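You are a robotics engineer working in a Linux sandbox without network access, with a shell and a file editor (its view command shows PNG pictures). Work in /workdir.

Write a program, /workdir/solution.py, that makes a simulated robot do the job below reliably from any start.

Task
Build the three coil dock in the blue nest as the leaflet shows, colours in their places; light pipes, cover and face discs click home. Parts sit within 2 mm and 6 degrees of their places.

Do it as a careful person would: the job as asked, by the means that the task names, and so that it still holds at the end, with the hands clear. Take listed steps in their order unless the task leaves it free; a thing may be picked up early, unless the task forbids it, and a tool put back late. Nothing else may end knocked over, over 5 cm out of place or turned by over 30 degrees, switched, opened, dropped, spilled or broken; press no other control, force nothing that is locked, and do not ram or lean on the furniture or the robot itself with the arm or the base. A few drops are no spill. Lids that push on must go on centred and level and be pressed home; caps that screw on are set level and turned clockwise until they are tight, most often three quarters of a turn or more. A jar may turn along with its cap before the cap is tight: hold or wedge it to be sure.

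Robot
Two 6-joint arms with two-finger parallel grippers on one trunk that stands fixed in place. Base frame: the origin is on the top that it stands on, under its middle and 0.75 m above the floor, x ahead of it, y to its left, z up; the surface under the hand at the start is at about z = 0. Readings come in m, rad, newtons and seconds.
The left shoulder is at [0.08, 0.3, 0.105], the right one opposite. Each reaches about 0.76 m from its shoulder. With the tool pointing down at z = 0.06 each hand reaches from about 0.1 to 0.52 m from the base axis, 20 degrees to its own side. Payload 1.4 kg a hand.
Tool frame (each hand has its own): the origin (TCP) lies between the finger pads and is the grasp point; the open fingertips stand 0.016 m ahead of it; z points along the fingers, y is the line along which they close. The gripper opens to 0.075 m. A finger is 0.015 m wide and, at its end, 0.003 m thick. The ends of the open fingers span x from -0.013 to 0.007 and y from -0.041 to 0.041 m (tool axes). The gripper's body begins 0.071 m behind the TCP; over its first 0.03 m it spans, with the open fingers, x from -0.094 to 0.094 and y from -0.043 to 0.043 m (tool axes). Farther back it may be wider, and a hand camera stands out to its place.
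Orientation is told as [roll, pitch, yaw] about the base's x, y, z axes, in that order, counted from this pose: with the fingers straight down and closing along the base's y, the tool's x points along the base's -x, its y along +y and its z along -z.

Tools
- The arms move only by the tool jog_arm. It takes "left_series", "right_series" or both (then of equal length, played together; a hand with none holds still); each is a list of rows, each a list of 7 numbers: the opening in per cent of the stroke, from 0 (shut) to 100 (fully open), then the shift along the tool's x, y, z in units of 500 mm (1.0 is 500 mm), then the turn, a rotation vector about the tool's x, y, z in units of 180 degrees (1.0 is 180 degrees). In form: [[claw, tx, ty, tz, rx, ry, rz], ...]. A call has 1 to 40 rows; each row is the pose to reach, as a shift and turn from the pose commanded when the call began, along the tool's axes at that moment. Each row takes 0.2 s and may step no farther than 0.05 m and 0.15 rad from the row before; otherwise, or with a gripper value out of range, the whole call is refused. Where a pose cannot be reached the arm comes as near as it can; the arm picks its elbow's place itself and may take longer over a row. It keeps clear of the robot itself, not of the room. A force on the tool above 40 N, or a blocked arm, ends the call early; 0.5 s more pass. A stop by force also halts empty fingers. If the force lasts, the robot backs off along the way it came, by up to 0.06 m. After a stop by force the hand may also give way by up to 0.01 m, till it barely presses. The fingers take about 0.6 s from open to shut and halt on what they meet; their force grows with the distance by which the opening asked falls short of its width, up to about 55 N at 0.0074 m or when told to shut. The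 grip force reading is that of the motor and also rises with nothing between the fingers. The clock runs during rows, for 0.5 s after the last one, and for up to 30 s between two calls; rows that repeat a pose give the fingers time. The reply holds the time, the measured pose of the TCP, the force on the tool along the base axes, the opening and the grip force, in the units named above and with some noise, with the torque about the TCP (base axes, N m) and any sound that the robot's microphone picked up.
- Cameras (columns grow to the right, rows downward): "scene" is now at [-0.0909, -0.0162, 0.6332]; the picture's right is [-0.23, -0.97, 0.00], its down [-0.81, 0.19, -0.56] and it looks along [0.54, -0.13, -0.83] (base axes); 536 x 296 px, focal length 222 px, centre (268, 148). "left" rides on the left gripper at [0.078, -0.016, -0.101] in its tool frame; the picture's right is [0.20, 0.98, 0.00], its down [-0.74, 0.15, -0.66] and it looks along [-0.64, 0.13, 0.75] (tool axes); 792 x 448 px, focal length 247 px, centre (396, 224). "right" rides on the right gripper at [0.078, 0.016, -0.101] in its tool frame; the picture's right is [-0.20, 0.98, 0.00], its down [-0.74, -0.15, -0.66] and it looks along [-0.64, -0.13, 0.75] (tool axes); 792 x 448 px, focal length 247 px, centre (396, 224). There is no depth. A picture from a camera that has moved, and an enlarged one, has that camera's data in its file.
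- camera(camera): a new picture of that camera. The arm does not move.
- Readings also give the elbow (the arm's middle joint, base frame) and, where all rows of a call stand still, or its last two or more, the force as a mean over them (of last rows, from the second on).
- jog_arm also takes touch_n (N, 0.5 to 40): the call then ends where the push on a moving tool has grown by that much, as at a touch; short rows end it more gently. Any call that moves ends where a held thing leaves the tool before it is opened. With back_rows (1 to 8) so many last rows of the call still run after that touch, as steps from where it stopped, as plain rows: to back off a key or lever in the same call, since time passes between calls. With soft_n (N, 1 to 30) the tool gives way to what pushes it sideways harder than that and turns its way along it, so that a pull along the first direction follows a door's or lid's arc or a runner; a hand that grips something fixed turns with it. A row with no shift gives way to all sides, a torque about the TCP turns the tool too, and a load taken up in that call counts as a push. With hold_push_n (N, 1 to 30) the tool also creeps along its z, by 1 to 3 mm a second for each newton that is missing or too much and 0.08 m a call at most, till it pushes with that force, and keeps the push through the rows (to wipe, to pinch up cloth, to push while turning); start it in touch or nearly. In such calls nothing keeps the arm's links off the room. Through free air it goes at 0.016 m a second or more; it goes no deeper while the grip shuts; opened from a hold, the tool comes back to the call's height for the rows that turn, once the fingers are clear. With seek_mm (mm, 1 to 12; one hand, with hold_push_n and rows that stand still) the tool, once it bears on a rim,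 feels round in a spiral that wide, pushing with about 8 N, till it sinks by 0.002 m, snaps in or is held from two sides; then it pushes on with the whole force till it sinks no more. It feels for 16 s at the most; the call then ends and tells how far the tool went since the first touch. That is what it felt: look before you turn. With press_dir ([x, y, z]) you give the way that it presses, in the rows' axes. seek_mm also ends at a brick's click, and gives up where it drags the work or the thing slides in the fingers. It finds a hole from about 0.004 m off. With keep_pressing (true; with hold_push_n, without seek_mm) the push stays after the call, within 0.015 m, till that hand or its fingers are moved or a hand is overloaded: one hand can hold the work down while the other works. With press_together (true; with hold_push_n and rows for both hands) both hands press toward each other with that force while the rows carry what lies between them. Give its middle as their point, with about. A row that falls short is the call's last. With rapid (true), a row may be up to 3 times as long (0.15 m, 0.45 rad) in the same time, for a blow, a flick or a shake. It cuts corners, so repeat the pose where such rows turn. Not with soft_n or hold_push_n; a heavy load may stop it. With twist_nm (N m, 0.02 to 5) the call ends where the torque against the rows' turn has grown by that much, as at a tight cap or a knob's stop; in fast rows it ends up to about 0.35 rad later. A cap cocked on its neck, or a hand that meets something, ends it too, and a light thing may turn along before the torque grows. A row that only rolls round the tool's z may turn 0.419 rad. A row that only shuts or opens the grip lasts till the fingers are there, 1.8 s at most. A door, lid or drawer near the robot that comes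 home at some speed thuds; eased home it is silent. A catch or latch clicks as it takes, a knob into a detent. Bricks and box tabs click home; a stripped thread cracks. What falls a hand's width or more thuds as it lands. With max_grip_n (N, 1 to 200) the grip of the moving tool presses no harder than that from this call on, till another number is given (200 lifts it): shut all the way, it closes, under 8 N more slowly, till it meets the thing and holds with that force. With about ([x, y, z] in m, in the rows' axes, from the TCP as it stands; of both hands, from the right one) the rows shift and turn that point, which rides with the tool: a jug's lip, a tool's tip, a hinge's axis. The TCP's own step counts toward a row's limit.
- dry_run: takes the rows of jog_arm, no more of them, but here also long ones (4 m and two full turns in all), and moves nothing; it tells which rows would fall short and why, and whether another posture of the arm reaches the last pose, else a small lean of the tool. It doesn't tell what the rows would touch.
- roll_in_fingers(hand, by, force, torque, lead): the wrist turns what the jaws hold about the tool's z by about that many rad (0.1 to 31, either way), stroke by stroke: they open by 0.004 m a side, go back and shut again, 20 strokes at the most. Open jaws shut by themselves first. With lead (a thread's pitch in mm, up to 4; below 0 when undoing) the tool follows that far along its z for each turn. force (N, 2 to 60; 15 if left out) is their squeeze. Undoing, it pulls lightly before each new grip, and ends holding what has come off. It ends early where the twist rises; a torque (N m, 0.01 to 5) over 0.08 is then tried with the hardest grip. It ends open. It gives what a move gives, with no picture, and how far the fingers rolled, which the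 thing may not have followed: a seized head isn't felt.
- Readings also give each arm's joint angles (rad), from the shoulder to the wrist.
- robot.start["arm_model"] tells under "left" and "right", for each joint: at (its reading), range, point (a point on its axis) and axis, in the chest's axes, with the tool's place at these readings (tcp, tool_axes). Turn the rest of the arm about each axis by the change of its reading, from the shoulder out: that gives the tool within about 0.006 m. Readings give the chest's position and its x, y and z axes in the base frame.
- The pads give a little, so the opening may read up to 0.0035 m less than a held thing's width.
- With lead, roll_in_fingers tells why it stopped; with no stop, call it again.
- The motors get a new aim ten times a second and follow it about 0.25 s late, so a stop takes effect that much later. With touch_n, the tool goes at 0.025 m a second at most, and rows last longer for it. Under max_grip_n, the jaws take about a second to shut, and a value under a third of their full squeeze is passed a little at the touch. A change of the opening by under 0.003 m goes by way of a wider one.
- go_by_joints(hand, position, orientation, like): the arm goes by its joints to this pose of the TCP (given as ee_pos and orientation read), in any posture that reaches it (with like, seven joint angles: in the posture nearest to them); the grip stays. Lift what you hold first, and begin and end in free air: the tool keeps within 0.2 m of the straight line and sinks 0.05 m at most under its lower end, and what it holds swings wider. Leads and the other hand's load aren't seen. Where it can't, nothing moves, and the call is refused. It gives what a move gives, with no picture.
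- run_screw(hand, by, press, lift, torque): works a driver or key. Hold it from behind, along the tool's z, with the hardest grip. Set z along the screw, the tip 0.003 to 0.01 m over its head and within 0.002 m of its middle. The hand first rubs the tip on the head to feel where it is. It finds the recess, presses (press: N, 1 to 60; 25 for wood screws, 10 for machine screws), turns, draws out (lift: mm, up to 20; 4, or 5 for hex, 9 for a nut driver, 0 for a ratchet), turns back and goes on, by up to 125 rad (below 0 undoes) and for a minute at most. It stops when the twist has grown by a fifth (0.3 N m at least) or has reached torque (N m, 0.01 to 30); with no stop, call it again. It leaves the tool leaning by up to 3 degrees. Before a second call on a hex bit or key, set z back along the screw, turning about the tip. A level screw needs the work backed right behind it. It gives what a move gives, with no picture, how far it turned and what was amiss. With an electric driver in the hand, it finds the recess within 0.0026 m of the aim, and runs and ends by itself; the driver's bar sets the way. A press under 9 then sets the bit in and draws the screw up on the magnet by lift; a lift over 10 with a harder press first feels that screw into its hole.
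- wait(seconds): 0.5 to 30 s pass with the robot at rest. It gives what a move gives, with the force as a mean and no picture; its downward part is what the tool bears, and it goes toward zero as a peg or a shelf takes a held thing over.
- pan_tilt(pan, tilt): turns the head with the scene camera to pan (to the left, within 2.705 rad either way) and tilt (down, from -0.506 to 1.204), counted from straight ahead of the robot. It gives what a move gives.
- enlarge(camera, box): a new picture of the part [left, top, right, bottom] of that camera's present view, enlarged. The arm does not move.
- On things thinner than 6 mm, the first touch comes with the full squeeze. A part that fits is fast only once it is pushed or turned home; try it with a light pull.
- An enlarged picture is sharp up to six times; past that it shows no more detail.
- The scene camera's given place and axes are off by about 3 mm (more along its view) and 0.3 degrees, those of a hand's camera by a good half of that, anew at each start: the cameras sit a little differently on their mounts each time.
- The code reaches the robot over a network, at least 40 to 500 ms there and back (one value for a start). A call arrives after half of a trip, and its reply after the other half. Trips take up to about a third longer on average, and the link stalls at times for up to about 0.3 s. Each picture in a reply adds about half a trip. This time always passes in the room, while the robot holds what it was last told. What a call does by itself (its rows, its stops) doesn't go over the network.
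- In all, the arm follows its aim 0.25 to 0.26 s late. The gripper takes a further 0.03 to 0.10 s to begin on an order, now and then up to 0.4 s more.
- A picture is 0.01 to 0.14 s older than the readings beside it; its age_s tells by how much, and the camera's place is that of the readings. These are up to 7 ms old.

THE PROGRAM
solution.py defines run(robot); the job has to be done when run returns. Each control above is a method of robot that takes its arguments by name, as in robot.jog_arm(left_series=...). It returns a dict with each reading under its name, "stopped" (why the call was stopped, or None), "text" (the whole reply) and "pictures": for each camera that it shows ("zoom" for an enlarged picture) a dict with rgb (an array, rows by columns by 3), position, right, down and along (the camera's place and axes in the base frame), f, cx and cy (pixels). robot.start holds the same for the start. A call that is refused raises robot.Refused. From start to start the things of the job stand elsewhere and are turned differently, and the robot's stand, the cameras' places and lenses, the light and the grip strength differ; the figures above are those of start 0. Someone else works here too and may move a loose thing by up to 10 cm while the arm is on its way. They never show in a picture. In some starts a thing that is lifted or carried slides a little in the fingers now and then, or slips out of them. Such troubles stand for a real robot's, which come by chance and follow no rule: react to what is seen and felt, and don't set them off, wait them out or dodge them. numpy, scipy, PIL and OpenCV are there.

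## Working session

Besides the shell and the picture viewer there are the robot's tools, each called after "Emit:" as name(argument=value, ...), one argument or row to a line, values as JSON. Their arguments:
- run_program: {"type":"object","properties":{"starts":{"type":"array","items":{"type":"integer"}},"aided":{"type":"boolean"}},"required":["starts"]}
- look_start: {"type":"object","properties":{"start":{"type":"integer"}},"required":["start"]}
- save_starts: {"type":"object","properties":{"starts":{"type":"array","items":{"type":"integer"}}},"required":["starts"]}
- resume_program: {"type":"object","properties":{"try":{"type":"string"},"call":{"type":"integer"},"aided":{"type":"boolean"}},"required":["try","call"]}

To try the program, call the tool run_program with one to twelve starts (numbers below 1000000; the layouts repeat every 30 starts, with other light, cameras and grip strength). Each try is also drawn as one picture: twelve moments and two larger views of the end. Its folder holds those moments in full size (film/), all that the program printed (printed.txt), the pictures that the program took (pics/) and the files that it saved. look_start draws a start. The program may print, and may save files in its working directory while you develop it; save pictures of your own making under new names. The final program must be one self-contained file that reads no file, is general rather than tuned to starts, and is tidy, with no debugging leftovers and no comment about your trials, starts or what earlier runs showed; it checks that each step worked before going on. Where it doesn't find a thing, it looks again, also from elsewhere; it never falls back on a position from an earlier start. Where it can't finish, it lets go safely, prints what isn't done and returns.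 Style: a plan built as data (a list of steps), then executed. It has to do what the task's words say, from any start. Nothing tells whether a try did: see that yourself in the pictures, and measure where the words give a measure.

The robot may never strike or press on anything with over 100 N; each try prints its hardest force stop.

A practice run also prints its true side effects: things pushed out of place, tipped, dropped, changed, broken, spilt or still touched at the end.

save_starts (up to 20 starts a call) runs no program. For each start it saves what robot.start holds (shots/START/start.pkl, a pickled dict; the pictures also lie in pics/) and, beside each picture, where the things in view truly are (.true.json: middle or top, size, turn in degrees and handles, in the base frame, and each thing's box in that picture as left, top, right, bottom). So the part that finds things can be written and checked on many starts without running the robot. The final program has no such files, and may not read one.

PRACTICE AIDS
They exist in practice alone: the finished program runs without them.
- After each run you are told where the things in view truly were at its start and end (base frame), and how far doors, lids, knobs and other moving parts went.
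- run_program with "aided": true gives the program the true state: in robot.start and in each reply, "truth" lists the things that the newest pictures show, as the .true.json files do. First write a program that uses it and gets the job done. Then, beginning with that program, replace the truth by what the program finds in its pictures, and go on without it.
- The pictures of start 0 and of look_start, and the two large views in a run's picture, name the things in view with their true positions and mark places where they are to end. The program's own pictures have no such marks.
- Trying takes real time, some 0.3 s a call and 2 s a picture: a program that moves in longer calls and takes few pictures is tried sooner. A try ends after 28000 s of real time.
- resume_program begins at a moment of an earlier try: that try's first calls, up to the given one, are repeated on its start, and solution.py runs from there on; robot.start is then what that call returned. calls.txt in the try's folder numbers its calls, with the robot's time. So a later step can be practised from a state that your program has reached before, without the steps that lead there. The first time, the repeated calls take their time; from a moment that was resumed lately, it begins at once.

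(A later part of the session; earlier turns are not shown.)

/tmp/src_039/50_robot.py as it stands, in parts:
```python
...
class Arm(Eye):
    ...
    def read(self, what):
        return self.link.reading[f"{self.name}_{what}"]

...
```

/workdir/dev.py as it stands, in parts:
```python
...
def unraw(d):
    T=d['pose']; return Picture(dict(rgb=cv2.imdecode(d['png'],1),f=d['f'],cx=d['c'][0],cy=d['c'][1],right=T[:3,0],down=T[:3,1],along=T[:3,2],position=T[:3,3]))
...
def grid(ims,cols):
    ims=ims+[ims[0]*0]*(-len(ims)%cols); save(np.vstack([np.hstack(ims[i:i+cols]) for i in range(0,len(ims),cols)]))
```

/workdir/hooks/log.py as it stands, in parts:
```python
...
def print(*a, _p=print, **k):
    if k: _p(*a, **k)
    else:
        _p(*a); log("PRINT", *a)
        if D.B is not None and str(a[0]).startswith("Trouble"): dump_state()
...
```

View /workdir/view/a.png

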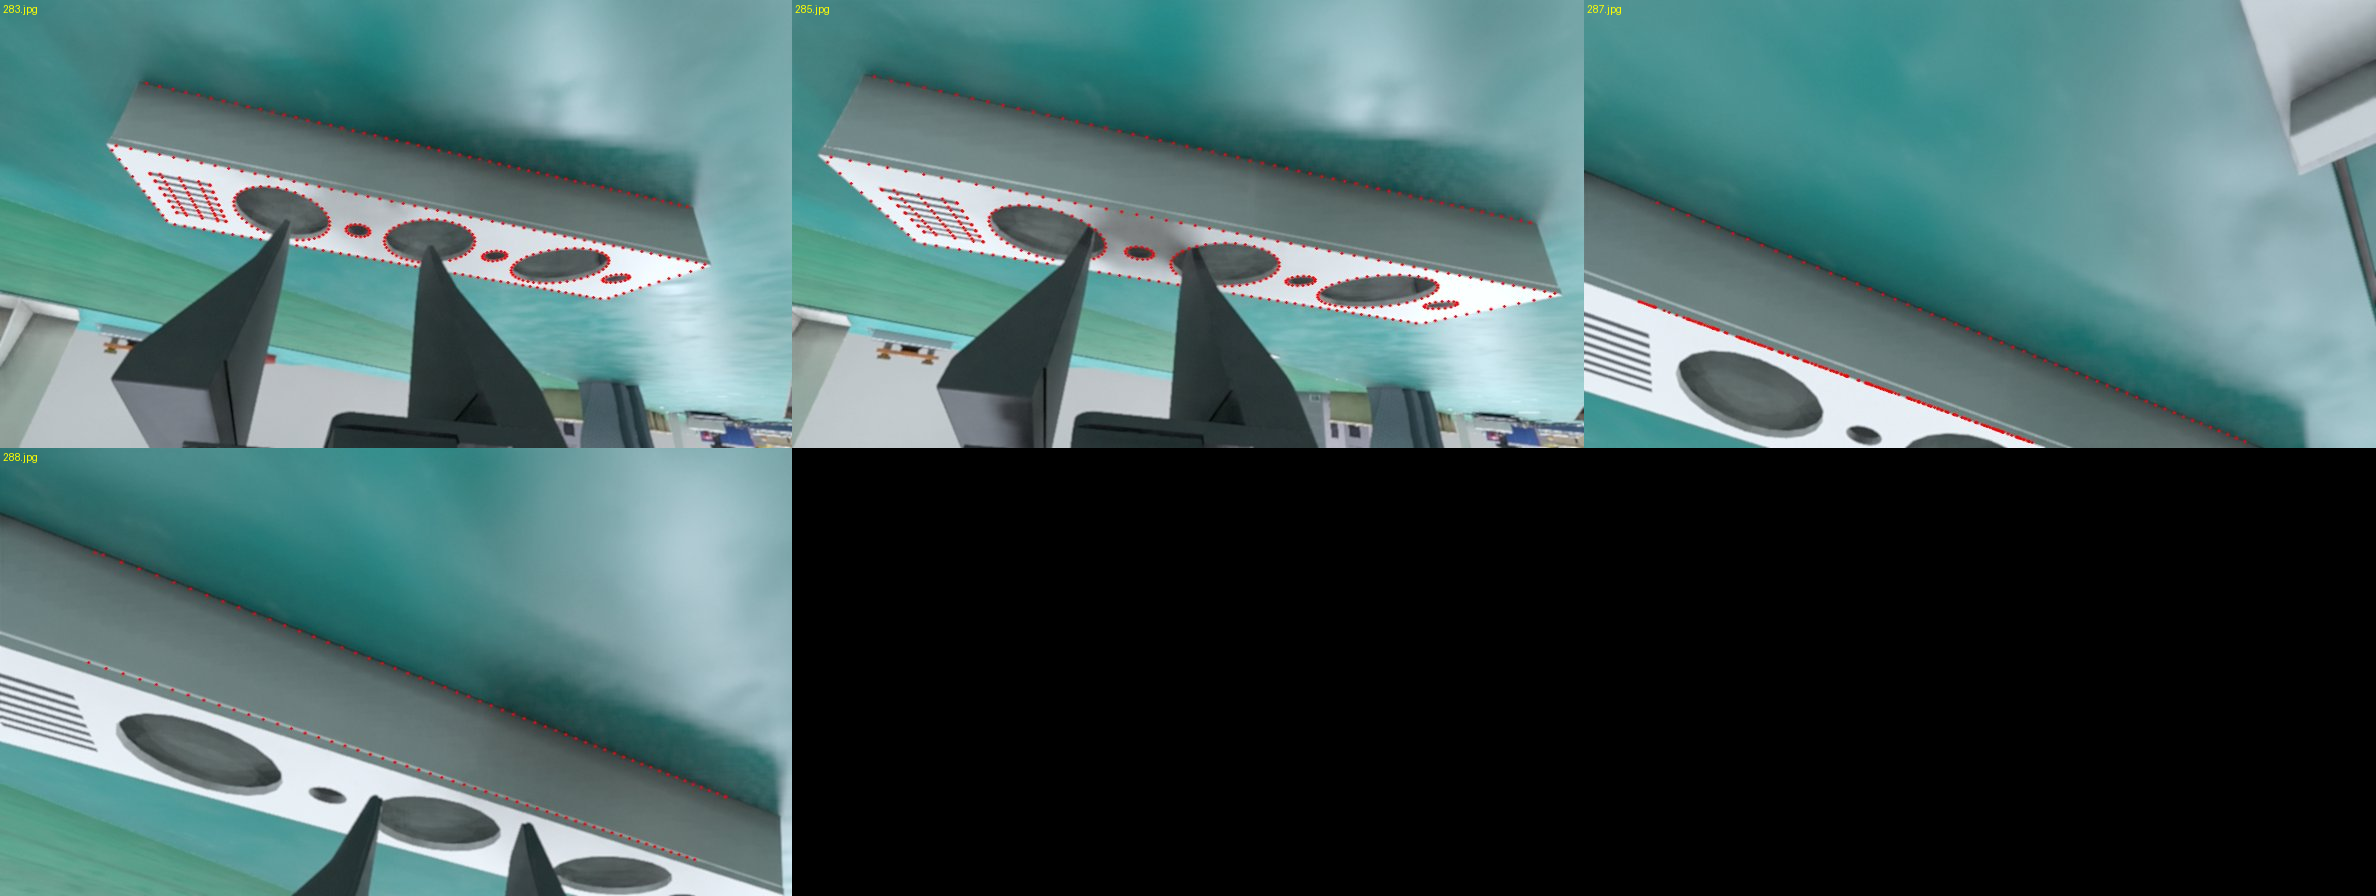

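```bash
cd /workdir && grep -n "  try " runs/039_start259/log.txt | tail -30 | cut -c1-200; cat hooks/log.py | sed -n 1,200p
```

```text
24:[20 47s]   try scene light pipe [0.18 0.16] yaw 0 0.67
25:[20 48s]   try scene light pipe [0.2  0.63] yaw 0 0.70
26:[20 48s]   try scene light pipe [0.2 0.5] yaw 0 0.57
27:[20 49s]   try scene heat sink [ 0.39 -0.22] yaw 0 0.94
28:[20 49s]   try scene heat sink [0.42 0.01] yaw 0 0.93
29:[20 50s]   try scene heat sink [0.2  0.15] yaw 0 0.93
30:[20 50s]   try scene heat sink [0.36 0.47] yaw 0 0.64
31:[20 51s]   try scene heat sink [0.21 0.63] yaw 0 0.59
32:[20 51s]   try scene ferrite [ 0.23 -0.16] yaw 0 0.95
33:[20 51s]   try scene ferrite [ 0.23 -0.08] yaw 0 0.95
34:[20 52s]   try scene ferrite [ 0.23 -0.01] yaw 0 0.95
35:[20 52s]   try scene ferrite [0.56 0.64] yaw 0 0.91
36:[20 52s]   try scene ferrite [0.52 0.7 ] yaw 0 0.88
37:[20 52s]   try scene ferrite [0.48 0.77] yaw 0 0.91
38:[20 54s]   try scene blue coil [ 0.31 -0.08] yaw 0 0.94
39:[20 55s]   try scene yellow coil [ 0.31 -0.16] yaw 0 0.93
40:[20 56s]   try scene red coil [ 0.31 -0.01] yaw 0 0.93
41:[20 56s]   try scene black face disc [ 0.12 -0.05] yaw 0 0.92
42:[20 58s]   try scene grey face disc [0.44 0.16] yaw 0 0.92
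43:[20 58s]   try scene grey face disc [0.27 0.61] yaw 0 0.58
44:[20 59s]   try scene grey face disc [ 0.32 -0.12] yaw 0 0.78
45:[20 59s]   try scene grey face disc [ 0.32 -0.04] yaw 0 0.75
46:[20 60s]   try scene grey face disc [0.28 0.01] yaw 0 0.61
47:[20 62s]   try scene pink face disc [ 0.29 -0.28] yaw 0 0.92
71:[37 128s]   try left cover [0.51 0.7 ] yaw 118 0.91
72:[37 130s]   try left cover [0.46 0.77] yaw -54 0.58
633:[489 1348s]   try left cover [0.45 0.67] yaw -51 0.91
634:[489 1349s]   try left cover [0.51 0.64] yaw 120 0.58
635:[489 1350s]   try left cover [0.48 0.7 ] yaw -58 0.72
636:[489 1351s]   try left cover [0.45 0.67] yaw 128 0.63


# ======================= development hooks (not part of the final program)
import pickle, time, os, traceback, json
np.set_printoptions(precision=2, suppress=True, linewidth=220)
LOG = open("log.txt", "w", buffering=1); os.makedirs("ov", exist_ok=True); T0 = time.time()
class D: calls = 0; n = 0; B = None; last_truth = []; fits = []; scans = 0
def log(*a): print("[%d %.0fs]" % (D.calls, time.time() - T0), *a, file=LOG)
def fmt(s): return "r(%.1f %.1f %.1f) t(%.1f %.1f %.1f)" % (*(s[:3] / DEG), *(s[3:] / MM))
def raw(p): return dict(png=cv2.imencode(".jpg", p.rgb, [cv2.IMWRITE_JPEG_QUALITY, 97])[1], f=p.f, c=p.centre, pose=p.pose)
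def wrap(cls):
    def deco(f):
        old = getattr(cls, f.__name__); setattr(cls, f.__name__, lambda *a, **k: f(old, *a, **k))
    return deco
def print(*a, _p=print, **k):
    if k: _p(*a, **k)
    else:
        _p(*a); log("PRINT", *a)
        if D.B is not None and str(a[0]).startswith("Trouble"): dump_state()
class SP(pickle.Pickler):
    def persistent_id(self, o):
        if o is D.B.link.robot: return ("robot", "")
        if isinstance(o, Kind): return ("kind", o.name)
        if isinstance(o, Shape):
            for k in [NEST, LEAFLET] + [s.kind for s in PLAN]:
                if o is k.shape: return ("shape", k.name)
        if isinstance(o, type) and globals().get(o.__name__) is o and o.__module__ == Kind.__module__: return ("cls", o.__name__)
        if isinstance(o, np.ndarray) and o.ndim == 3 and o.size > 1e5: return ("robot", "")
def dump_state():
    try:
        with open("state%d.pkl" % D.calls, "wb") as f: SP(f).dump(D.B)
    except Exception as e: log("dump failed", repr(e))
@wrap(Link)
def call(old, self, control, **k):
    r = old(self, control, **k); D.calls += 1
    if D.calls > 1400: raise SystemError("too long")
    if "truth" in r and r["truth"]: D.last_truth = r["truth"]["things"] if isinstance(r["truth"], dict) else r["truth"]
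    extra = [l for l in r["text"].split("\n") if not l.startswith(("time_s", "left_", "right_", "chest", "head pan", "left joints", "right joints", "taken")) and "times; it has" not in l and "stops so far" not in l and l.strip()]
    if extra or r.get("stopped"): log("  !!", control, r.get("stopped"), extra)
    return r
def overlay(fitter, where):
    seen = list(fitter.seen(where)); p, rows = max(seen, key=lambda s: len(s[1])) if seen else (fitter.pictures[0], np.zeros((0, 12)))
    im = (255 * (p.rgb / 255.) ** .7).astype("uint8").copy()
    for u, v in p.project(apply(where, rows[:, :3])):
        cv2.circle(im, (int((u - .5) * 16), int((v - .5) * 16)), 14, (255, 0, 0), -1, cv2.LINE_AA, 4)
    return im, p
@wrap(Fitter)
def locate(old, self, guess, spread):
    f = old(self, guess, spread); D.fits.append((self, guess, spread, f)); return f
@wrap(Scene)
def sight(old, self, eye, pictures, thing, *a, **k):
    D.fits = []; D.B = self; t = time.process_time(); r = old(self, eye, pictures, thing, *a, **k); D.n += 1
    F, g, sp, f = D.fits[-1] if r is None or r is D.fits[-1][3] else D.fits[0]
    log("  see#%d" % D.n, eye.name, thing.kind.name, "HELD" if thing.holder else "", "OK" if r else "FAIL", " ".join("%.2f" % x[3].support for x in D.fits), "n=%d" % f.count, fmt(f.step), "cpu %.1f" % (time.process_time() - t))
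    im, p = overlay(F, f.pose); D.fits = []
    cv2.imwrite("ov/%03d.jpg" % D.n, im[..., ::-1], [cv2.IMWRITE_JPEG_QUALITY, 85])
    plain = lambda x: tuple(plain(y) for y in x) if isinstance(x, tuple) else [plain(y) for y in x] if isinstance(x, list) else x
    pickle.dump(dict(kind=thing.kind.name, held=bool(thing.holder), pics=[raw(p)], guess=g, spread=sp, pose=f.pose, support=f.support, eye=eye.name, camera=eye.camera,
                     blinds=[(s.rows if isinstance(s, Balls) else plain(s.solids), w) for s, w in F.blinds], tool=inverse(eye.mount) if eye is not self.head else None), open("ov/%03d.pkl" % D.n, "wb"))
    return r
@wrap(Scene)
def try_out(old, self, eye, pictures, kind, where):
    m = old(self, eye, pictures, kind, where); D.fits = []
    if m > .55: log("  try", eye.name, kind.name, np.round(where[:2, 3], 3), "yaw %.0f" % (yaw_of(where) / DEG), "%.2f" % m)
    return m
@wrap(Eye)
def tiles(old, self, points):
    r = old(self, points); D.scans += 1; pickle.dump(dict(eye=self.name, camera=self.camera, pics=[raw(p) for p in r]), open("scan%d.pkl" % D.scans, "wb")); log("SCAN", D.scans, self.name, len(r)); return r
@wrap(Scene)
def survey(old, self, needed):
    old(self, needed); log("SURVEYED missing", [k.name for k in self.missing().elements()])
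    D.vain = getattr(D, "vain", 0) + bool(self.missing()[needed])
    if D.vain > 2: raise SystemError("search in vain")
    if D.scans < 12: log("  things", [(t.kind.name[:7], *np.round(t.pose[:2, 3], 2).tolist()) for t in self.things])
@wrap(Arm)
def follow(old, self, path, push=0.0, free=True, **k):
    before = self.motors; r = old(self, path, push, free, **k)
    goal = forward(self.name, path[-1]); e = self.tool[:3, 3] - goal[:3, 3]
    F = r.get(self.name + "_mean force", r[self.name + "_ft_force"])
    log("  move", self.name, "n=%d" % len(path), "push %g" % push if push else "", "at", np.round(self.tool[:3, 3] / MM, 1), "err", np.round(e / MM, 1), "dq", np.round((self.joints - path[-1]) * 1e3).astype(int), "F", np.round(F, 0), "w %.1f" % (self.read("gripper_width") / MM))
    return r
@wrap(Arm)
def set_opening(old, self, o, **k):
    r = old(self, o, **k); log("  grip", self.name, "%.1f -> %.1f" % (o / MM, self.read("gripper_width") / MM), "N", self.read("finger_force")); return r
@wrap(Builder)
def approach(old, self, c):
    t = c.source @ c.grasp; u = c.target @ c.grasp
    log("TAKE", c.thing.kind.name, c.thing.pose[:3, 3].round(3).tolist(), "tilt %.0f" % (angle_between(c.source[:3, 2], UP) / DEG), "to", c.target[:3, 3].round(3).tolist(), c.arm.name, "grip %d" % c.thing.kind.grips.index(c.grip), "cost %.1f" % c.cost, "pitch %.0f" % (np.arcsin(-c.grasp[2, 0]) / DEG), "yaw %.0f -> %.0f" % (yaw_of(t @ pose(TOOL_DOWN)) / DEG, yaw_of(u @ pose(TOOL_DOWN)) / DEG))
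    return old(self, c)
@wrap(Builder)
def insert(old, self, step, c, nudge):
    r = old(self, step, c, nudge); log("INSERT", step.kind.name, r, np.round(nudge[:2] / MM, 1) if nudge.any() else "", "clicks %d/%d" % (self.link.clicks, len(self.clicking)), fmt(step_between(twin(self.seat_of(step), c.thing.place, step.kind.period), c.thing.place))); return r
@wrap(Builder)
def check(old, self, arm, step, thing, *a):
    try: return old(self, arm, step, thing, *a)
    finally: log("CHECK", thing.kind.name, fmt(step_between(twin(self.seat_of(step), thing.pose, thing.kind.period), thing.pose)))
@wrap(Builder)
def press(old, self, step, x): log("PRESS", step.kind.name, step.x, x); return old(self, step, x)
@wrap(Builder)
def set_down(old, self, *a): log("SETDOWN"); return old(self, *a)
_run = run
def run(robot):
    try: _run(robot)
    except Exception: log(traceback.format_exc()); print("CRASH")
    log("END cpu %.0f" % time.process_time())
```

```bash
cd /workdir && cat src/20_fit.py; sed -n 120,200p src/27_plan.py
```

```text
# ---------------------------------------------------------------- fitting outlines to pictures

class Picture:
    def __init__(self, data):
        self.rgb = np.asarray(data["rgb"])
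        self.f, self.centre = data["f"], np.array([data["cx"], data["cy"]])
        self.size = np.array(self.rgb.shape[1::-1])
        axes = np.c_[data["right"], data["down"], data["along"]]
        self.pose = pose(Rotation.from_matrix(axes).as_matrix(), data["position"])

    def project(self, points):
        """Pixels of points given in the camera's frame."""
        return self.centre.astype(points.dtype) + self.f * points[..., :2] / np.maximum(points[..., 2:], 1e-3)

    def inside(self, pixels, margin=3):
        return ((pixels >= margin) & (pixels <= self.size - margin)).all(-1)

    @lru_cache(8)
    def blurred(self, blur):
        image = self.rgb.astype(np.float32)
        return cv2.GaussianBlur(image, (0, 0), blur) if blur else image

    def colours(self, pixels, blur=0.0):
        grid = (pixels - 0.5).astype(np.float32)
        return cv2.remap(self.blurred(round(3 * blur) / 3), grid[..., 0], grid[..., 1], cv2.INTER_LINEAR,
                         borderMode=cv2.BORDER_REPLICATE)

    @lru_cache(6)
    def slopes(self, blur, shrink):
        """Colour gradients down and across a shrunk and blurred copy, evened out for brightness."""
        small = cv2.resize(self.rgb.astype(np.float32), None, fx=1 / shrink, fy=1 / shrink,
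                           interpolation=cv2.INTER_AREA)
        smooth = cv2.GaussianBlur(small, (0, 0), blur / shrink)
        gain = 100 * max(1.0, 0.8 * blur) / shrink / (60 + smooth.mean(2, keepdims=True))
        return [slope * gain for slope in np.gradient(smooth, axis=(0, 1))]


Fit = namedtuple("Fit", "pose step information support count")


class Fitter:
    """Finds a shape's pose in the camera's frame from pictures taken from one place.

    Blinds are (shape, pose) pairs of other things that may stand in front of it.
    """

    def __init__(self, pictures, shape, blinds=()):
        self.pictures = sorted(pictures, key=lambda picture: -picture.f)
        self.shape, self.blinds = shape, blinds

    def seen(self, where):
        """Per picture, the visible edge samples that no sharper picture shows."""
        rows = self.shape.samples(inverse(where)[:3, 3])
        points = apply(where, rows[:, :3])
        free = points[:, 2] > 0.03
        for shape, place in self.blinds:
            back = inverse(place)
            free &= ~shape.hides(apply(back, points), back[:3, 3], grow=0.7 * MM)
        for picture in self.pictures:
            mine = free & picture.inside(picture.project(points), 5)
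            free &= ~mine
            if mine.any():
                yield picture, rows[mine]

    @staticmethod
    def outline(picture, rows, where):
        """Pixels, inward normals, and how far along these the pixels move per step of the pose."""
        points = apply(where, rows[:, :3])
        pixels = picture.project(points)
        along = picture.project(apply(where, rows[:, :3] + 1e-4 * rows[:, 3:6])) - pixels
        inward = picture.project(apply(where, rows[:, :3] + 1e-4 * rows[:, 6:9])) - pixels
        normals = along[:, ::-1] * (-1, 1) / (np.linalg.norm(along, axis=1, keepdims=True) + 1e-12)
        normals *= np.where((normals * inward).sum(1, keepdims=True) < 0, -1, 1)
        depth = points[:, 2:]
        pull = np.c_[normals, -(normals * points[:, :2] / depth).sum(1)] * picture.f / depth
        pull = pull @ where[:3, :3]
        return pixels, normals, np.c_[np.cross(rows[:, :3], pull), pull]

    @staticmethod
    def strengths(picture, rows, pixels, normals, offsets, blur):
        """How much like the expected edge the picture is at the offsets along each normal."""
        tangents = normals[:, ::-1] * (-1, 1)
        lines = pixels[:, None] + offsets[None, :, None] * normals[:, None]
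        spread = max(1.5, 1.5 * blur)
        grid = np.concatenate([lines + k * spread * tangents[:, None] for k in (-1, 0, 1)], 1)
        profile = picture.colours(grid, blur).reshape(len(rows), 3, len(offsets), 3).mean(1)
        rise = np.gradient(profile, offsets, axis=1) * max(1.0, 0.8 * blur)
        rise *= 100 / (60 + profile.mean(2, keepdims=True))
        return Fitter.likeness(rise, rows[:, None, 9:12]) * picture.inside(lines, 1)

    @staticmethod
    def likeness(rise, tint):
        """An edge of another tint than expected still counts, but for less."""
        size = np.sqrt(np.einsum("...c,...c", rise, rise))
        return np.maximum(np.einsum("...c,...c", rise, tint), np.where(tint.any(-1), 0.15, 0.7) * size)

    def scores(self, where, steps, grain):
        """How well each of many trial steps away from a pose fits, judged at a grain (metres)."""
        score = np.zeros(len(steps))
        turns = where[:3, :3] @ Rotation.from_rotvec(steps[:, :3]).as_matrix()
        shifts = apply(where, steps[:, 3:])
        for picture, rows in self.seen(where):
            rows = rows[::1 + len(rows) // 160]
            _, normals, _ = self.outline(picture, rows, where)
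            blur = max(0.8, 0.6 * grain * picture.f / np.linalg.norm(where[:3, 3]))
            blur = float(np.exp(np.round(4 * np.log(blur)) / 4))
            shrink = max(1, int(blur / 1.5))
            slope_v, slope_u = picture.slopes(blur, shrink)
            pixels = picture.project(rows[:, :3] @ turns.transpose(0, 2, 1) + shifts[:, None])
            last = np.array(slope_u.shape[1::-1]) - 1
            u, v = np.moveaxis(np.clip(pixels / shrink, 0, last).astype(int), -1, 0)
            rise = slope_u[v, u] * normals[:, :1] + slope_v[v, u] * normals[:, 1:]
            strength = self.likeness(rise, rows[:, 9:12])
            score += np.where(picture.inside(pixels, 0), strength / (strength + 5), 0.3).sum(1)
        return score

    def doubt(self, where, spread):
        """How far the outline may lie from where it is expected, in metres."""
        squares = [np.einsum("ni,ij,nj->n", pull, spread, pull) / picture.f ** 2
                   for picture, rows in self.seen(where)
                   for pull in [self.outline(picture, rows, where)[2]]]
        return np.sqrt(np.hstack(squares).mean()) * np.linalg.norm(where[:3, 3]) if squares else 0.0

    def locate(self, guess, spread):
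        """The best fit within the spread: trial poses are drawn, and the best ones followed up."""
        doubt, size = self.doubt(guess, spread), self.shape.span()
        draws = np.random.default_rng(0).standard_normal((3000, 6)) @ np.linalg.cholesky(spread).T
        starts, fine = [guess], max(0.7 * MM, 0.01 * size)
        if doubt > 0.7 * fine:
            grain = np.clip(doubt / 3, fine, 0.12 * size)
            order = np.argsort(-np.hstack([self.scores(guess, 1.3 * some, grain) for some in np.split(draws, 3)]))
            starts = [self.narrow(moved(guess, 1.3 * draws[k]), draws[:500] / doubt, grain, fine)
                      for k in order[:4]]
        fits = [self.refine(guess, spread, 1.2 * fine, start) for start in starts]
        return max(fits, key=lambda fit: fit.support * np.sqrt(fit.count) * np.exp(
            -0.004 * fit.step @ np.linalg.solve(spread, fit.step)))

    def narrow(self, where, draws, grain, fine):
        """Climbs to the best fit near a pose, at an ever finer grain."""
        for width in np.geomspace(grain, fine, 2 + int(grain > 2 * fine)):
            steps = 1.2 * width * draws
            where = moved(where, steps[np.argsort(-self.scores(where, steps, width))[:4]].mean(0))
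        return where

    def matches(self, where, reach):
        """Per picture: samples, their pull on the pose, offsets to the edges and trust in these."""
        for picture, rows in self.seen(where):
            pixels, normals, pull = self.outline(picture, rows, where)
            sigma = max(0.9, reach * picture.f / np.linalg.norm(where[:3, 3]))
            offsets = np.linspace(-1, 1, 25) * (2.5 * sigma + 2)
            strength = self.strengths(picture, rows, pixels, normals, offsets, 0.3 * sigma)
            before, here, after = strength[:, :-2], strength[:, 1:-1], strength[:, 2:]
            peak = (here > before) & (here >= after)
            bend = np.minimum(before - 2 * here + after, -1e-6)
            places = offsets[1:-1] + peak * 0.5 * (before - after) / bend * (offsets[1] - offsets[0])
            odds = peak * here ** 2 / (here ** 2 + 25) * np.sqrt(here / 10 + 0.2)
            odds = odds * np.exp(-0.5 * (places / sigma) ** 2)
            total = odds.sum(1)
            miss = (odds * places).sum(1) / (total + 1e-9)
            yield picture, rows, pull, miss, total / (total + 0.1), sigma

    def refine(self, guess, spread, reach=1.5 * MM, start=None):
        """Draws the outline onto the edges. Spread is the guess's covariance, in its own axes."""
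        prior = np.linalg.inv(spread)
        where = guess if start is None else start
        information, support, count = np.zeros((6, 6)), 0.0, 0
        for width in np.r_[np.geomspace(reach, 0.2 * MM, 7), 0.2 * MM, 0.2 * MM]:
            information, drive, found, count = np.zeros((6, 6)), np.zeros(6), 0.0, 0
            for picture, rows, pull, miss, trust, sigma in self.matches(where, width):
                weight = trust / (sigma + 0.5) ** 2
                information += (pull * weight[:, None]).T @ pull
                drive += pull.T @ (weight * miss)
                found, count = found + trust.sum(), count + len(rows)
            share = min(1.0, 120 / max(count, 1))
            information, support = information * share, found / max(count, 1)
            drive = drive * share - prior @ step_between(guess, where)
            where = moved(where, np.linalg.solve(information + prior, drive))
        return Fit(where, step_between(guess, where), information, support, count)


def spread_of(tilt, yaw, across, height):
    return np.diag(np.square([tilt, tilt, yaw, across, across, height]))
    (17, 17, 10), 0, (Grip(34, 3, 10),), entry=18.3)
FERRITE = Kind("ferrite", disc_shape(21.9, 0.2, 1.8, bore=4.35), (
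    Patch(Paint.BLACK, 0.9, circles(2, 10)),
    Patch(Paint.BLACK, 0.9, circles(2, 18)),
    lacks(Paint.BLACK, 0.7, circles(2, 26))),
    (22, 22, 2), 0, (Grip(44, -4, 2), Grip(44, 0.3, 2, push=3)), entry=8.3, shelf=15.3)
COVER = Kind("cover", cover_shape(), (
    Patch(Paint.WHITE, 0.4, circles(33, 26)),
    lacks(Paint.WHITE, 0.8, lattice(POSTS, (-10, 10), [33])),
    Patch(Paint.WHITE, 0.8, lattice((-97, -35, 39, 105, 125), (-22, -14, 14, 22), [33])),
    lacks(Paint.SNOW, 0, lattice((-120, -114, -108), range(-15, 16, 5), [33])),
    lacks(Paint.WHITE, 0.3, border(142, 36, 33))),
    (135, 29, 33), WHOLE, (Grip(58, 16, 33, yaws=ACROSS), *(Grip(28.6, 25, 33, x, ALONG) for x in SOCKETS[:2])),
    entry=11, spots=(-114, 127), squeeze=35)
COILS = coil("blue", Paint.BLUE, 21.4), coil("yellow", Paint.YELLOW, 18), coil("red", Paint.RED, 14.35)
FACES = face("black", Paint.BLACK), face("grey", Paint.GREY), face("pink", Paint.PINK)

# A step puts a part x along the dock from its middle, and z above the nest's plate (millimetres).
Step = namedtuple("Step", "kind x z")
PLAN = [
    Step(FLOOR, 0, 0),
    Step(BOARD, 0, 12.1),
    Step(FAN, FAN_PLACE, 13.7),
    *(Step(PIPE, x, 13.7) for x in SOCKETS),
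    *(Step(SINK, x, 13.7) for x in POSTS),
    *(Step(FERRITE, x, 23.7) for x in POSTS),
    *(Step(kind, x, 25.7) for kind, x in zip(COILS, POSTS)),
    Step(COVER, 0, 3),
    *(Step(kind, x, 31) for kind, x in zip(FACES, POSTS)),
]
```

```bash
cd /workdir && cat src/22_chart.py; cat > /tmp/d2.py <<'E'
exec(open('/workdir/dev.py').read())
S=pickle.load(open('runs/039_start259/scan4.pkl','rb')); P=[unraw(p) for p in S['pics']]
print(S['camera'],[p.f for p in P])
ims=[(255*(p.rgb/255.)**.7).astype('uint8') for p in P]; grid(ims,3)
E
python /tmp/d2.py
```

```text
# ---------------------------------------------------------------- finding things by their colours

class Paint:
    """Ranges of redness, blueness and brightness: logarithms of ratios, evened out by the bench."""
    BENCH = (-2.0, -0.27), (-0.14, 0.04), (-0.9, 0.8)
    BLUE = (-0.9, -0.1), (0.2, 1.0), (-0.8, 1.0)
    GREEN = (-1.4, -0.17), (-0.8, -0.15), (-0.9, 0.7)
    ORANGE = (0.28, 0.8), (-1.2, -0.27), (-0.7, 1.0)
    RED = (0.6, 1.6), (-0.35, 0.15), (-0.7, 0.8)
    YELLOW = (-0.05, 0.33), (-2.0, -0.5), (-0.2, 1.0)
    PINK = (0.14, 0.5), (-0.04, 0.25), (0.1, 1.1)
    WHITE = (-0.25, 0.16), (-0.17, 0.15), (0.33, 2.0)
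    SNOW = (-0.25, 0.16), (-0.17, 0.15), (0.65, 2.0)
    GREY = (-0.22, 0.12), (-0.07, 0.2), (0.15, 0.85)
    SLATE = (-0.22, 0.14), (-0.06, 0.2), (-0.9, 0.35)
    GLASS = (-0.58, -0.1), (-0.025, 0.2), (-0.7, 1.1)
    BLACK = (-0.4, 0.25), (-0.2, 0.22), (-4.0, -0.15)


# At least that share of the points (millimetres) has the paint, or else lacks it.
Patch = namedtuple("Patch", "paint least points has", defaults=[True])


def lacks(paint, least, points):
    return Patch(paint, least, points, False)


class Chart:
    """The bench as seen from one place, redrawn from straight above."""
    CELL = 1.5 * MM
    XS, YS = np.arange(-0.06, 0.8, CELL), np.arange(-0.87, 0.87, CELL)

    def __init__(self, pictures, camera):
        self.eye, self.masks = camera[:3, 3], {}
        colours = np.zeros((len(self.XS), len(self.YS), 3), np.float32)
        self.shown = np.zeros(colours.shape[:2], bool)
        across, along, _, origin = inverse(camera)[:3].T
        local = np.float32(self.XS[:, None, None] * across + origin) + np.float32(self.YS[:, None] * along)
        steep = np.linalg.norm(local, axis=2) < 2.4 * self.eye[2]
        for picture in pictures:
            pixels = picture.project(local)
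            inside = picture.inside(pixels, 1) & steep
            colours[inside] = picture.colours(pixels, 0.6)[inside]
            self.shown |= inside
        red, green, blue = np.log(colours + 8).transpose(2, 0, 1)
        brightness = np.log(colours.mean(2) + 8)
        bench = self.shown & (red - green < -0.4) & (np.abs(blue - green + 0.06) < 0.13)
        cast, light = (np.median(tone[bench]) if bench.any() else 0 for tone in (blue - green + 0.06, brightness))
        self.tones = red - green, blue - green - cast, brightness - light

    @classmethod
    def cells(cls, x, y):
        return tuple(np.rint((place - axis[0]) / cls.CELL).astype(int).clip(0, len(axis) - 1)
                     for place, axis in ((x, cls.XS), (y, cls.YS)))

    @classmethod
    def extent(cls, mask):
        """The least and the greatest x and y of the mask's broad parts."""
        rows, columns = np.nonzero(ndimage.binary_opening(mask, np.ones((15, 15))))
        return np.array([(axis[cells.min()], axis[cells.max()])
                         for axis, cells in ((cls.XS, rows), (cls.YS, columns))]).T

    def mask(self, paint):
        if paint not in self.masks:
            self.masks[paint] = self.shown & np.all([(low < tone) & (tone < high) for tone, (low, high)
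                                                     in zip(self.tones, paint)], axis=0)
        return self.masks[paint]

    def shares(self, patch, spots, height):
        """For each spot (x, y, yaw), the share of the patch's points that look as they should."""
        x, y, z = (patch.points.T * MM).astype(np.float32)
        scale = self.eye[2] / (self.eye[2] - height - z)
        found = []
        for some in np.array_split(spots.astype(np.float32), 1 + len(spots) * len(x) // 100000):
            cos, sin = np.cos(some[:, 2:]), np.sin(some[:, 2:])
            places = some[:, :1] + cos * x - sin * y, some[:, 1:2] + sin * x + cos * y
            cells = self.cells(*(eye + scale * (place - eye) for place, eye in zip(places, self.eye)))
            found.append((self.shown[cells] & (self.mask(patch.paint)[cells] == patch.has)).mean(1))
        return np.concatenate(found)

    def matches(self, patches, spots, height):
        """The spots at which all the patches match, with a score as a fourth column."""
        scores = np.zeros(len(spots))
        for patch in patches:
            shares = self.shares(patch, spots, height)
            good = shares >= patch.least
            spots, scores = spots[good], (scores + shares)[good]
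        return np.c_[spots, scores]

    def search(self, patches, period, height):
        """Poses in which the patches match, best first. The first patch is round the middle."""
        size = max(np.abs(patch.points[:, :2]).max() for patch in patches) * MM
        step = np.clip(size / 50, self.CELL, 4 * MM)
        grid = np.stack(np.meshgrid(np.arange(0, 0.72, step), np.arange(-0.8, 0.8, step), 0), -1)
        middles = self.matches(patches[:1], grid.reshape(-1, 3), height)[:, :3]
        found = np.vstack([self.matches(patches[1:], middles + yaw * UP, height)
                           for yaw in np.arange(0, period or 1e-3, 2 * step / size)])
        spots, scores = found[:, :3], found[:, 3]
        while len(spots):
            best = spots[np.argmax(scores)]
            off = np.c_[spots[:, :2] - best[:2], wrapped(spots[:, 2] - best[2], period or 1)]
            apart = np.hypot(off[:, 0], off[:, 1])
            near = (apart < 0.7 * size) & (np.abs(off[:, 2]) < 1)
            x, y, yaw = best + off[near & (apart < 10 * MM) & (scores > scores.max() - 0.05)].mean(0)
            yield level(x, y, height, yaw)
            spots, scores = spots[~near], scores[~near]
[[-0.813  0.061  0.579  0.331]
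 [ 0.57   0.281  0.772  0.528]
 [-0.116  0.958 -0.264  0.159]
 [ 0.     0.     0.     1.   ]] [704.8, 704.8, 701.5, 704.8, 701.5]
```

View /workdir/view/a.png

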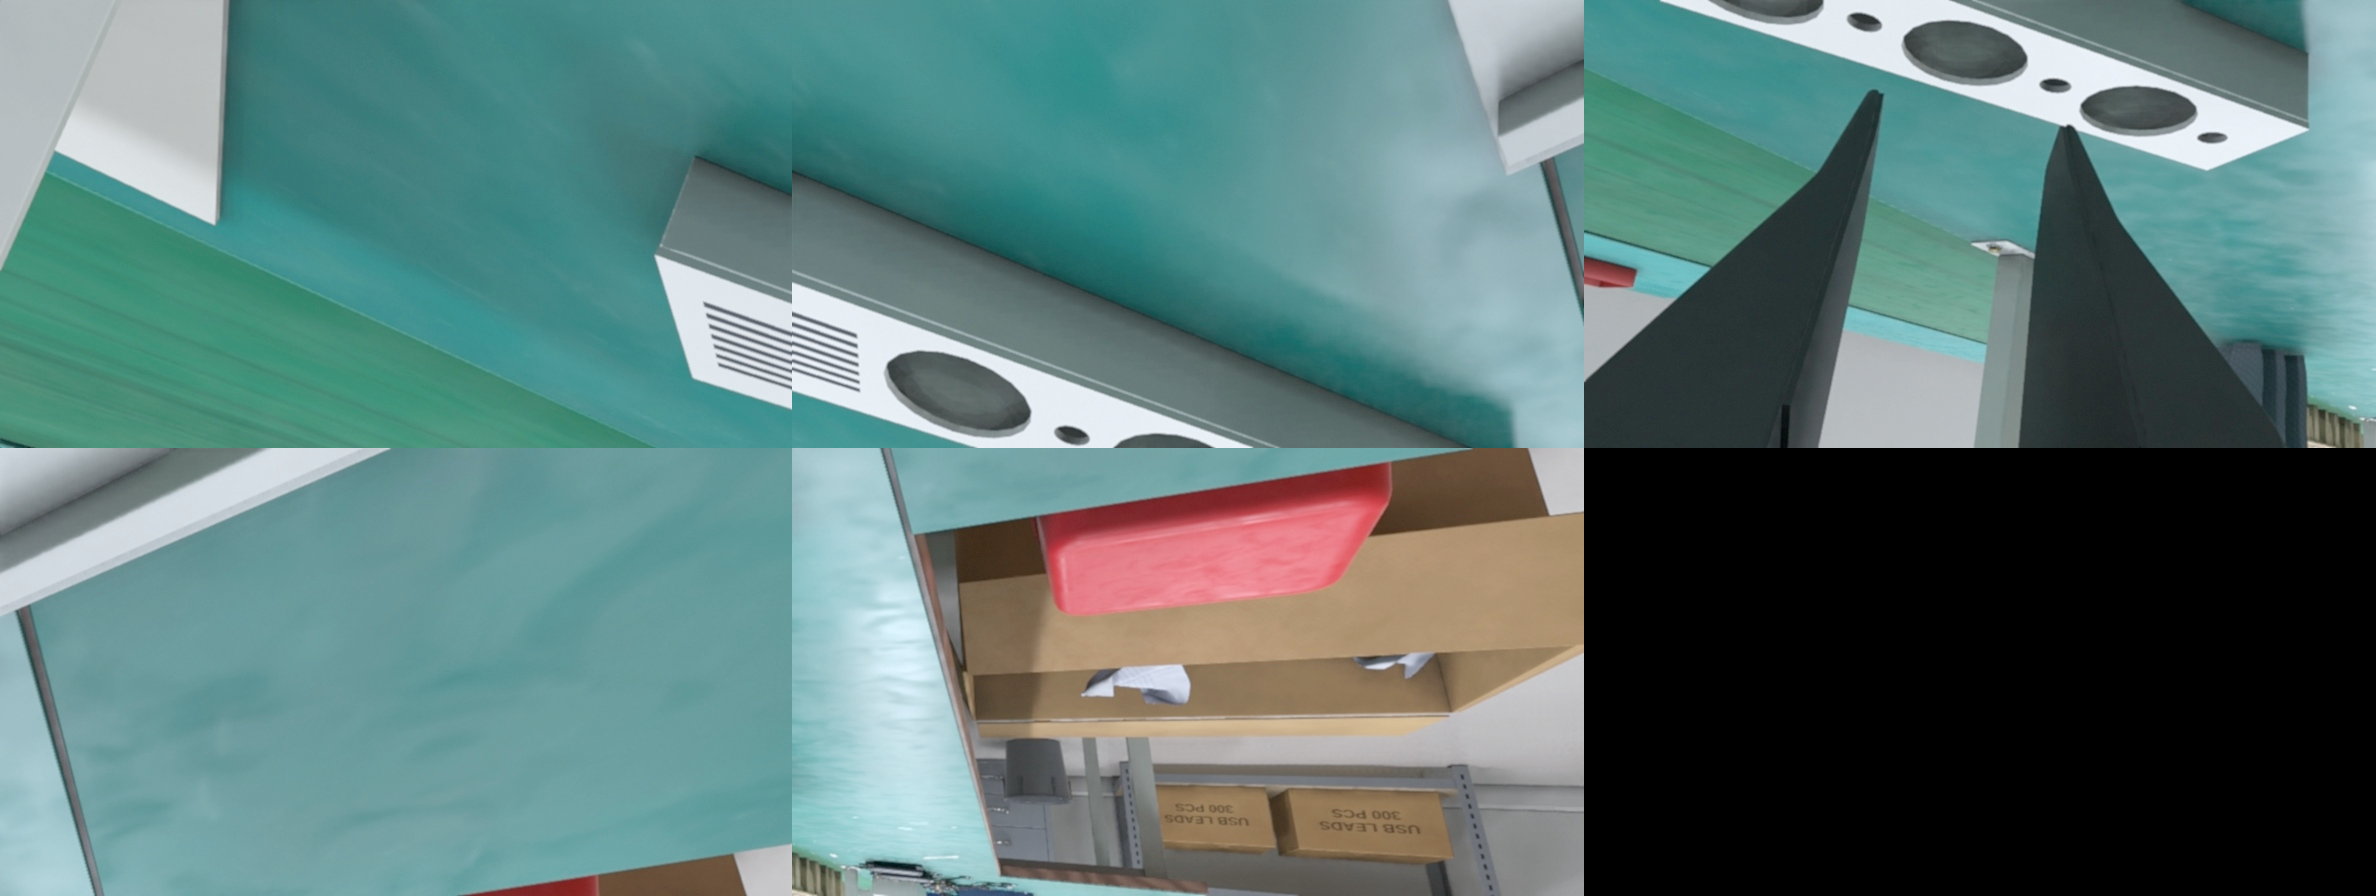

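```bash
cd /workdir && cat src/50_robot.py; cat src/40_belief.py
```

```text
# ---------------------------------------------------------------- the robot

STROKE = 0.075
JOINT_STIFFNESS = np.array([190.0, 260.0, 215.0, 20.0, 20.0, 10.0])
JOINT_FRICTION = np.array([4.0, 3.5, 5.0, 6.5, 4.0, 6.0]) * 1e-3
JOINT_ERROR = np.array([17.0, 17.0, 17.0, 28.0, 33.0, 35.0]) * 1e-3
POSTURE_ERROR = np.array([3.0, 3.5, 3.0, 3.5, 3.5, 3.5]) * 1e-3
SHOULDER_SAG, COLUMN_PLAY = 0.014, 0.002


class Link:
    """Calls the robot, keeps its newest readings, and counts the parts that it has heard click home."""

    def __init__(self, robot):
        self.robot, self.reading, self.calls, self.clicks = robot, robot.start, 0, 0

    def call(self, control, **arguments):
        try:
            reply = getattr(self.robot, control)(**arguments)
        except self.robot.Refused as refusal:
            raise Trouble(f"{control} was refused: {refusal}") from refusal
        self.calls += 1
        if "left_ee_pos" in reply:
            self.reading = reply
        for line in reply["text"].splitlines():
            if line.startswith("heard"):
                self.clicks += line.count("snap") - line.count("pop")
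        return reply


class Eye:
    """A camera. Its pose is known up to errors that the belief estimates."""

    def __init__(self, link, name):
        self.link, self.name = link, name
        self.lens = Picture(link.reading["pictures"][name])

    def enlarge(self, middle, zoom):
        half = self.lens.size / zoom / 2
        middle = np.clip(middle, half, self.lens.size - half)
        box = np.rint(np.r_[middle - half, middle + half]).astype(int).tolist()
        return Picture(self.link.call("enlarge", camera=self.name, box=box)["pictures"]["zoom"])

    def picture(self, points=None):
        """The whole view, or the sharpest picture that shows the points."""
        if points is not None:
            pixels = np.clip(self.lens.project(apply(inverse(self.camera), points)), 0, self.lens.size)
            zoom = min(6.0, *(self.lens.size / (np.ptp(pixels, axis=0) + 4)))
            if zoom > 1.1:
                return self.enlarge((pixels.min(0) + pixels.max(0)) / 2, zoom)
        return Picture(self.link.call("camera", camera=self.name)["pictures"][self.name])

    def tiles(self, points):
        """Enlarged pictures that together show all the points in view."""
        zoom = int(np.ceil(650 / self.lens.f))
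        pixels = self.lens.project(apply(inverse(self.camera), points))
        cells = np.unique((pixels[self.lens.inside(pixels)] * zoom / self.lens.size).astype(int), axis=0)
        return [self.enlarge((cell + 0.5) * self.lens.size / zoom, 0.95 * zoom) for cell in cells]


class Head(Eye):
    def __init__(self, link, belief):
        super().__init__(link, "scene")
        self.belief, self.error, self.told = belief, np.eye(4), self.lens.pose
        belief.renew(self, spread_of(0.4 * DEG, 0.4 * DEG, 4 * MM, 6 * MM))

    @property
    def camera(self):
        return self.told @ self.error

    def correct(self, step):
        self.error = moved(self.error, step)

    def pull(self, place):
        return -carry_steps(inverse(self.camera) @ place)

    def turn_to(self, pan, tilt):
        self.link.call("pan_tilt", pan=float(pan), tilt=float(tilt))
        self.told = self.picture().pose
        self.belief.loosen(self, spread_of(0.1 * DEG, 0.1 * DEG, 0.5 * MM, 0.5 * MM))


class Arm(Eye):
    """An arm and its hand's camera. Poses and joint angles are the true ones, as far as known."""

    def __init__(self, link, belief, hand):
        super().__init__(link, hand)
        self.belief, self.held, self.grip = belief, None, None
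        self.calibrated = self.oriented = self.short = self.slipped = False
        self.aim, self.aim_known = read_pose(link.reading, hand), False
        self.mount = inverse(self.aim) @ self.lens.pose
        self.opening = STROKE
        self.errors, self.play = np.zeros((2, 6)), 0.0
        self.errors[0, 1] = SHOULDER_SAG
        self.friction, self.bias = JOINT_FRICTION.copy(), np.zeros(6)
        belief.renew(self, np.diag(np.r_[JOINT_ERROR, POSTURE_ERROR] ** 2))

    def read(self, what):
        return self.link.reading[f"{self.name}_{what}"]

    @property
    def motors(self):
        angles = joints_for(self.name, read_pose(self.link.reading, self.name))
        return np.delete(self.read("joint angles"), 2) if angles is None else angles

    @property
    def offsets(self):
        return self.errors.sum(0) + np.r_[self.play, np.zeros(5)]

    @property
    def joints(self):
        return self.motors + self.offsets

    @property
    def tool(self):
        return forward(self.name, self.joints)

    @property
    def camera(self):
        return self.tool @ self.mount

    def correct(self, step):
        self.errors += step.reshape(2, 6)

    def pull(self, place):
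        """How the errors of this arm change the pose in which it sees something at that place."""
        _, axes, points = linkage(self.name, self.joints)
        back = place[:3, :3].T
        return -np.tile(np.vstack([back @ axes.T, back @ np.cross(axes, place[:3, 3] - points).T]), 2)

    def calibrate(self):
        """Finds how the camera sits on the hand from the outline of the open fingers."""
        self.set_opening(STROKE)
        guess = inverse(self.mount)
        carry = carry_steps(guess)
        spread = carry @ spread_of(0.17 * DEG, 0.17 * DEG, 1.7 * MM, 1.7 * MM) @ carry.T
        outline = finger_outline(self.read("gripper_width") / 2 / MM)
        fit = Fitter([self.enlarge(self.lens.centre, 2.2)], outline).refine(guess, spread, 2 * MM)
        if fit.support > 0.7:
            self.mount, self.calibrated = inverse(fit.pose), True
        return self.calibrated

    def send(self, aims, **options):
        """Commands poses in the frame of the readings, one row each."""
        for first in range(0, len(aims), 40):
            steps = [step_between(self.aim, aim) for aim in aims[first:first + 40]]
            rows = [[100 * self.opening / STROKE, *(step[3:] / 0.5), *(step[:3] / np.pi)]
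                    for step in steps]
            reply = self.link.call("jog_arm", **{self.name + "_series": np.array(rows).tolist()},
                                   **options)
            self.aim = aims[first + len(rows) - 1]
            self.short, self.slipped = "out of reach" in reply["text"], "left the tool" in reply["text"]
            if reply["stopped"] or self.short:
                self.aim, self.aim_known = read_pose(reply, self.name), False
                break
        return reply

    def set_opening(self, opening, **options):
        self.opening = min(opening, STROKE)
        return self.send([self.aim] * 2, **options)

    def closed_on(self, grip):
        off = self.read("gripper_width") / MM - 0.975 * grip.width + 0.5
        return abs(off) < 1.7 + 0.025 * grip.width and not self.slipped

    def renew_aim(self):
        """After a stop the commanded pose is unknown; in free air it can be set afresh."""
        if not self.aim_known:
            angles = Rotation.from_matrix(self.aim[:3, :3] @ TOOL_DOWN).as_euler("xyz")
            with suppress(Trouble):
                self.link.call("go_by_joints", hand=self.name, position=self.aim[:3, 3].tolist(),
                               orientation=angles.tolist())
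                self.aim_known = True

    def follow(self, path, push=0.0, free=True, bearing=False):
        """Moves through joint angles, a row each, leading each joint by its friction.

        The last rows build up a push (newtons, downward) at the tool's point; if bearing, all rows keep it.
        """
        before, motors = self.joints, self.motors
        path = np.array(path)
        ways, aims, play = np.zeros(6), [], self.play
        for here, there in zip([before, *path], path):
            ways = np.where(np.abs(there - here) > 1e-4, np.sign(there - here), ways)
            ways[np.abs(there - before) < 4e-4] = 0
            play = -ways[0] * COLUMN_PLAY if ways[0] else play
            lead = self.bias + ways * self.friction
            aims.append(there - self.errors.sum(0) - np.r_[play, np.zeros(5)] + lead)
        tool, axes, points = linkage(self.name, path[-1])
        bend = -push * np.cross(axes, tool[:3, 3] - points)[:, 2] / JOINT_STIFFNESS
        aims += [aims[-1] + share * bend for share in ((0.4, 0.8, 1, 1, 1) if push and not bearing else (0,))]
        reply = self.send([forward(self.name, np.clip(aim + bearing * bend, JOINT_LOW, JOINT_HIGH)) for aim in aims])
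        turned = self.motors - motors
        self.play = np.clip(self.play - turned[0], -COLUMN_PLAY, COLUMN_PLAY)
        if ways[0] and abs(turned[0]) > 4 * COLUMN_PLAY:
            self.play = play
        self.drift(turned)
        if reply["stopped"]:
            raise Trouble(f"the {self.name} arm was stopped: {reply['stopped']}")
        if free and self.aim_known:
            miss = np.where((ways != 0) & (turned * ways > 1e-3), aims[-1] - self.motors - lead, 0)
            miss = miss.clip(-0.01, 0.01)
            self.bias += 0.2 * miss
            self.friction = np.clip(self.friction + 0.2 * ways * miss, 0.5 * JOINT_FRICTION,
                                    3 * JOINT_FRICTION)
        return reply

    def drift(self, turned):
        """The errors that go with the posture fade as the arm moves, and new ones come."""
        keep = np.exp(-np.linalg.norm(turned[1:]) / 0.6)
        fresh = POSTURE_ERROR ** 2 * (1 - keep ** 2) + 0.3e-3 ** 2
        fresh[0] += min(abs(turned[0]), 0.7 * COLUMN_PLAY) ** 2
        self.errors[1] *= keep
        self.belief.renew(self, np.diag(np.r_[np.zeros(6), fresh]),
                          [(self, np.diag(np.repeat([1, keep], 6)))])

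    def line(self, goal, pace=8 * MM, **options):
        """Takes the tool straight to a pose, at so much a row, slowing toward the end."""
        start = self.tool
        step = step_between(start, goal)
        rows = 1 + int(1.4 * max(np.linalg.norm(step[3:]) / pace, np.linalg.norm(step[:3]) / 0.06))
        shares = np.sin(np.pi / 2 * np.arange(1, rows + 2) / (rows + 1))
        path = [joints_for(self.name, moved(start, share * step)) for share in shares]
        if any(joints is None for joints in path):
            raise Trouble("a straight move is out of reach")
        return self.follow(path, **options)

    def travel(self, corners):
        """Goes through free air by way of joint angles, speeding up and slowing down gently."""
        corners = np.array([self.joints, *corners])
        lengths = np.abs(np.diff(corners, axis=0)) / (0.05, 0.05, 0.06, 0.08, 0.08, 0.1)
        along = np.r_[0, np.cumsum(np.linalg.norm(lengths, axis=1) + 1e-6)]
        rows = 3 + int(1.3 * along[-1])
        times = np.arange(1, rows + 1) / rows
        spots = along[-1] * (times - 0.3 * np.sin(WHOLE * times) / WHOLE)
        self.renew_aim()
        self.follow(np.array([np.interp(spots, along, angles) for angles in corners.T]).T)
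        if self.short and np.abs(self.joints - corners[-1]).max() > 0.05:
            raise Trouble(f"the {self.name} arm fell short on its way")
        self.renew_aim()

    def rise(self, height):
        """Lifts the tool, as far toward that height as the arm can."""
        for share in (1, 0.7, 0.4):
            goal = drawn_back(self.tool, share * height)
            joints = joints_for(self.name, goal)
            if joints is not None and (JOINT_LOW < joints).all() and (joints < JOINT_HIGH).all():
                self.line(goal, 5 * MM)
                return


# ---------------------------------------------------------------- what is known, and how well

class Belief:
    """A Kalman filter over the errors of the arms, of the head and of the things' poses.

    Terms are (item, matrix) pairs: the sum of each item's error times its matrix.
    """

    def __init__(self):
        self.slots, self.spread = {}, np.zeros((0, 0))

    def matrix(self, terms, rows=6):
        out = np.zeros((rows, len(self.spread)))
        for item, matrix in terms:
            out[:, self.slots[item]] += matrix
        return out

    def spread_of(self, terms):
        matrix = self.matrix(terms)
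        return matrix @ self.spread @ matrix.T

    def renew(self, item, spread, terms=()):
        """From now on the item's error is the terms, and a fresh error of that spread."""
        if item not in self.slots:
            self.slots[item] = slice(len(self.spread), len(self.spread) + len(spread))
            self.spread = np.pad(self.spread, (0, len(spread)))
        slot, matrix = self.slots[item], self.matrix(terms, len(spread))
        shared = matrix @ self.spread
        self.spread[slot], self.spread[:, slot] = shared, shared.T
        self.spread[slot, slot] = shared @ matrix.T + spread

    def forget(self, item):
        gone = np.arange(len(self.spread))[self.slots.pop(item)]
        self.spread = np.delete(np.delete(self.spread, gone, 0), gone, 1)
        for other, slot in self.slots.items():
            if slot.start > gone[0]:
                self.slots[other] = slice(slot.start - len(gone), slot.stop - len(gone))

    def loosen(self, item, spread):
        self.renew(item, spread, [(item, np.eye(len(spread)))])

    def learn(self, terms, spread, fit):
        """Takes in a fit of what the terms stand for, made with that spread as its prior."""
        gain = np.linalg.solve(spread, self.matrix(terms) @ self.spread).T
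        left = np.linalg.inv(np.linalg.inv(spread) + fit.information)
        self.spread -= gain @ (spread - left) @ gain.T
        self.spread = (self.spread + self.spread.T) / 2
        step = gain @ fit.step
        for item, slot in self.slots.items():
            item.correct(step[slot])


class Thing:
    """Something on the bench. While an arm holds it, its pose is in that tool's frame."""

    def __init__(self, kind, where):
        self.kind, self.shape, self.pose, self.holder = kind, kind.shape, where, None

    @property
    def place(self):
        return self.holder.tool @ self.pose if self.holder else self.pose

    def correct(self, step):
        self.pose = moved(self.pose, step)


def twin(where, near, period):
    """The pose that looks like where, given the period, and is turned most like near."""
    off = yaw_of(inverse(where) @ near)
    return where @ level(0, 0, 0, off - wrapped(off, period) if period else off)
```

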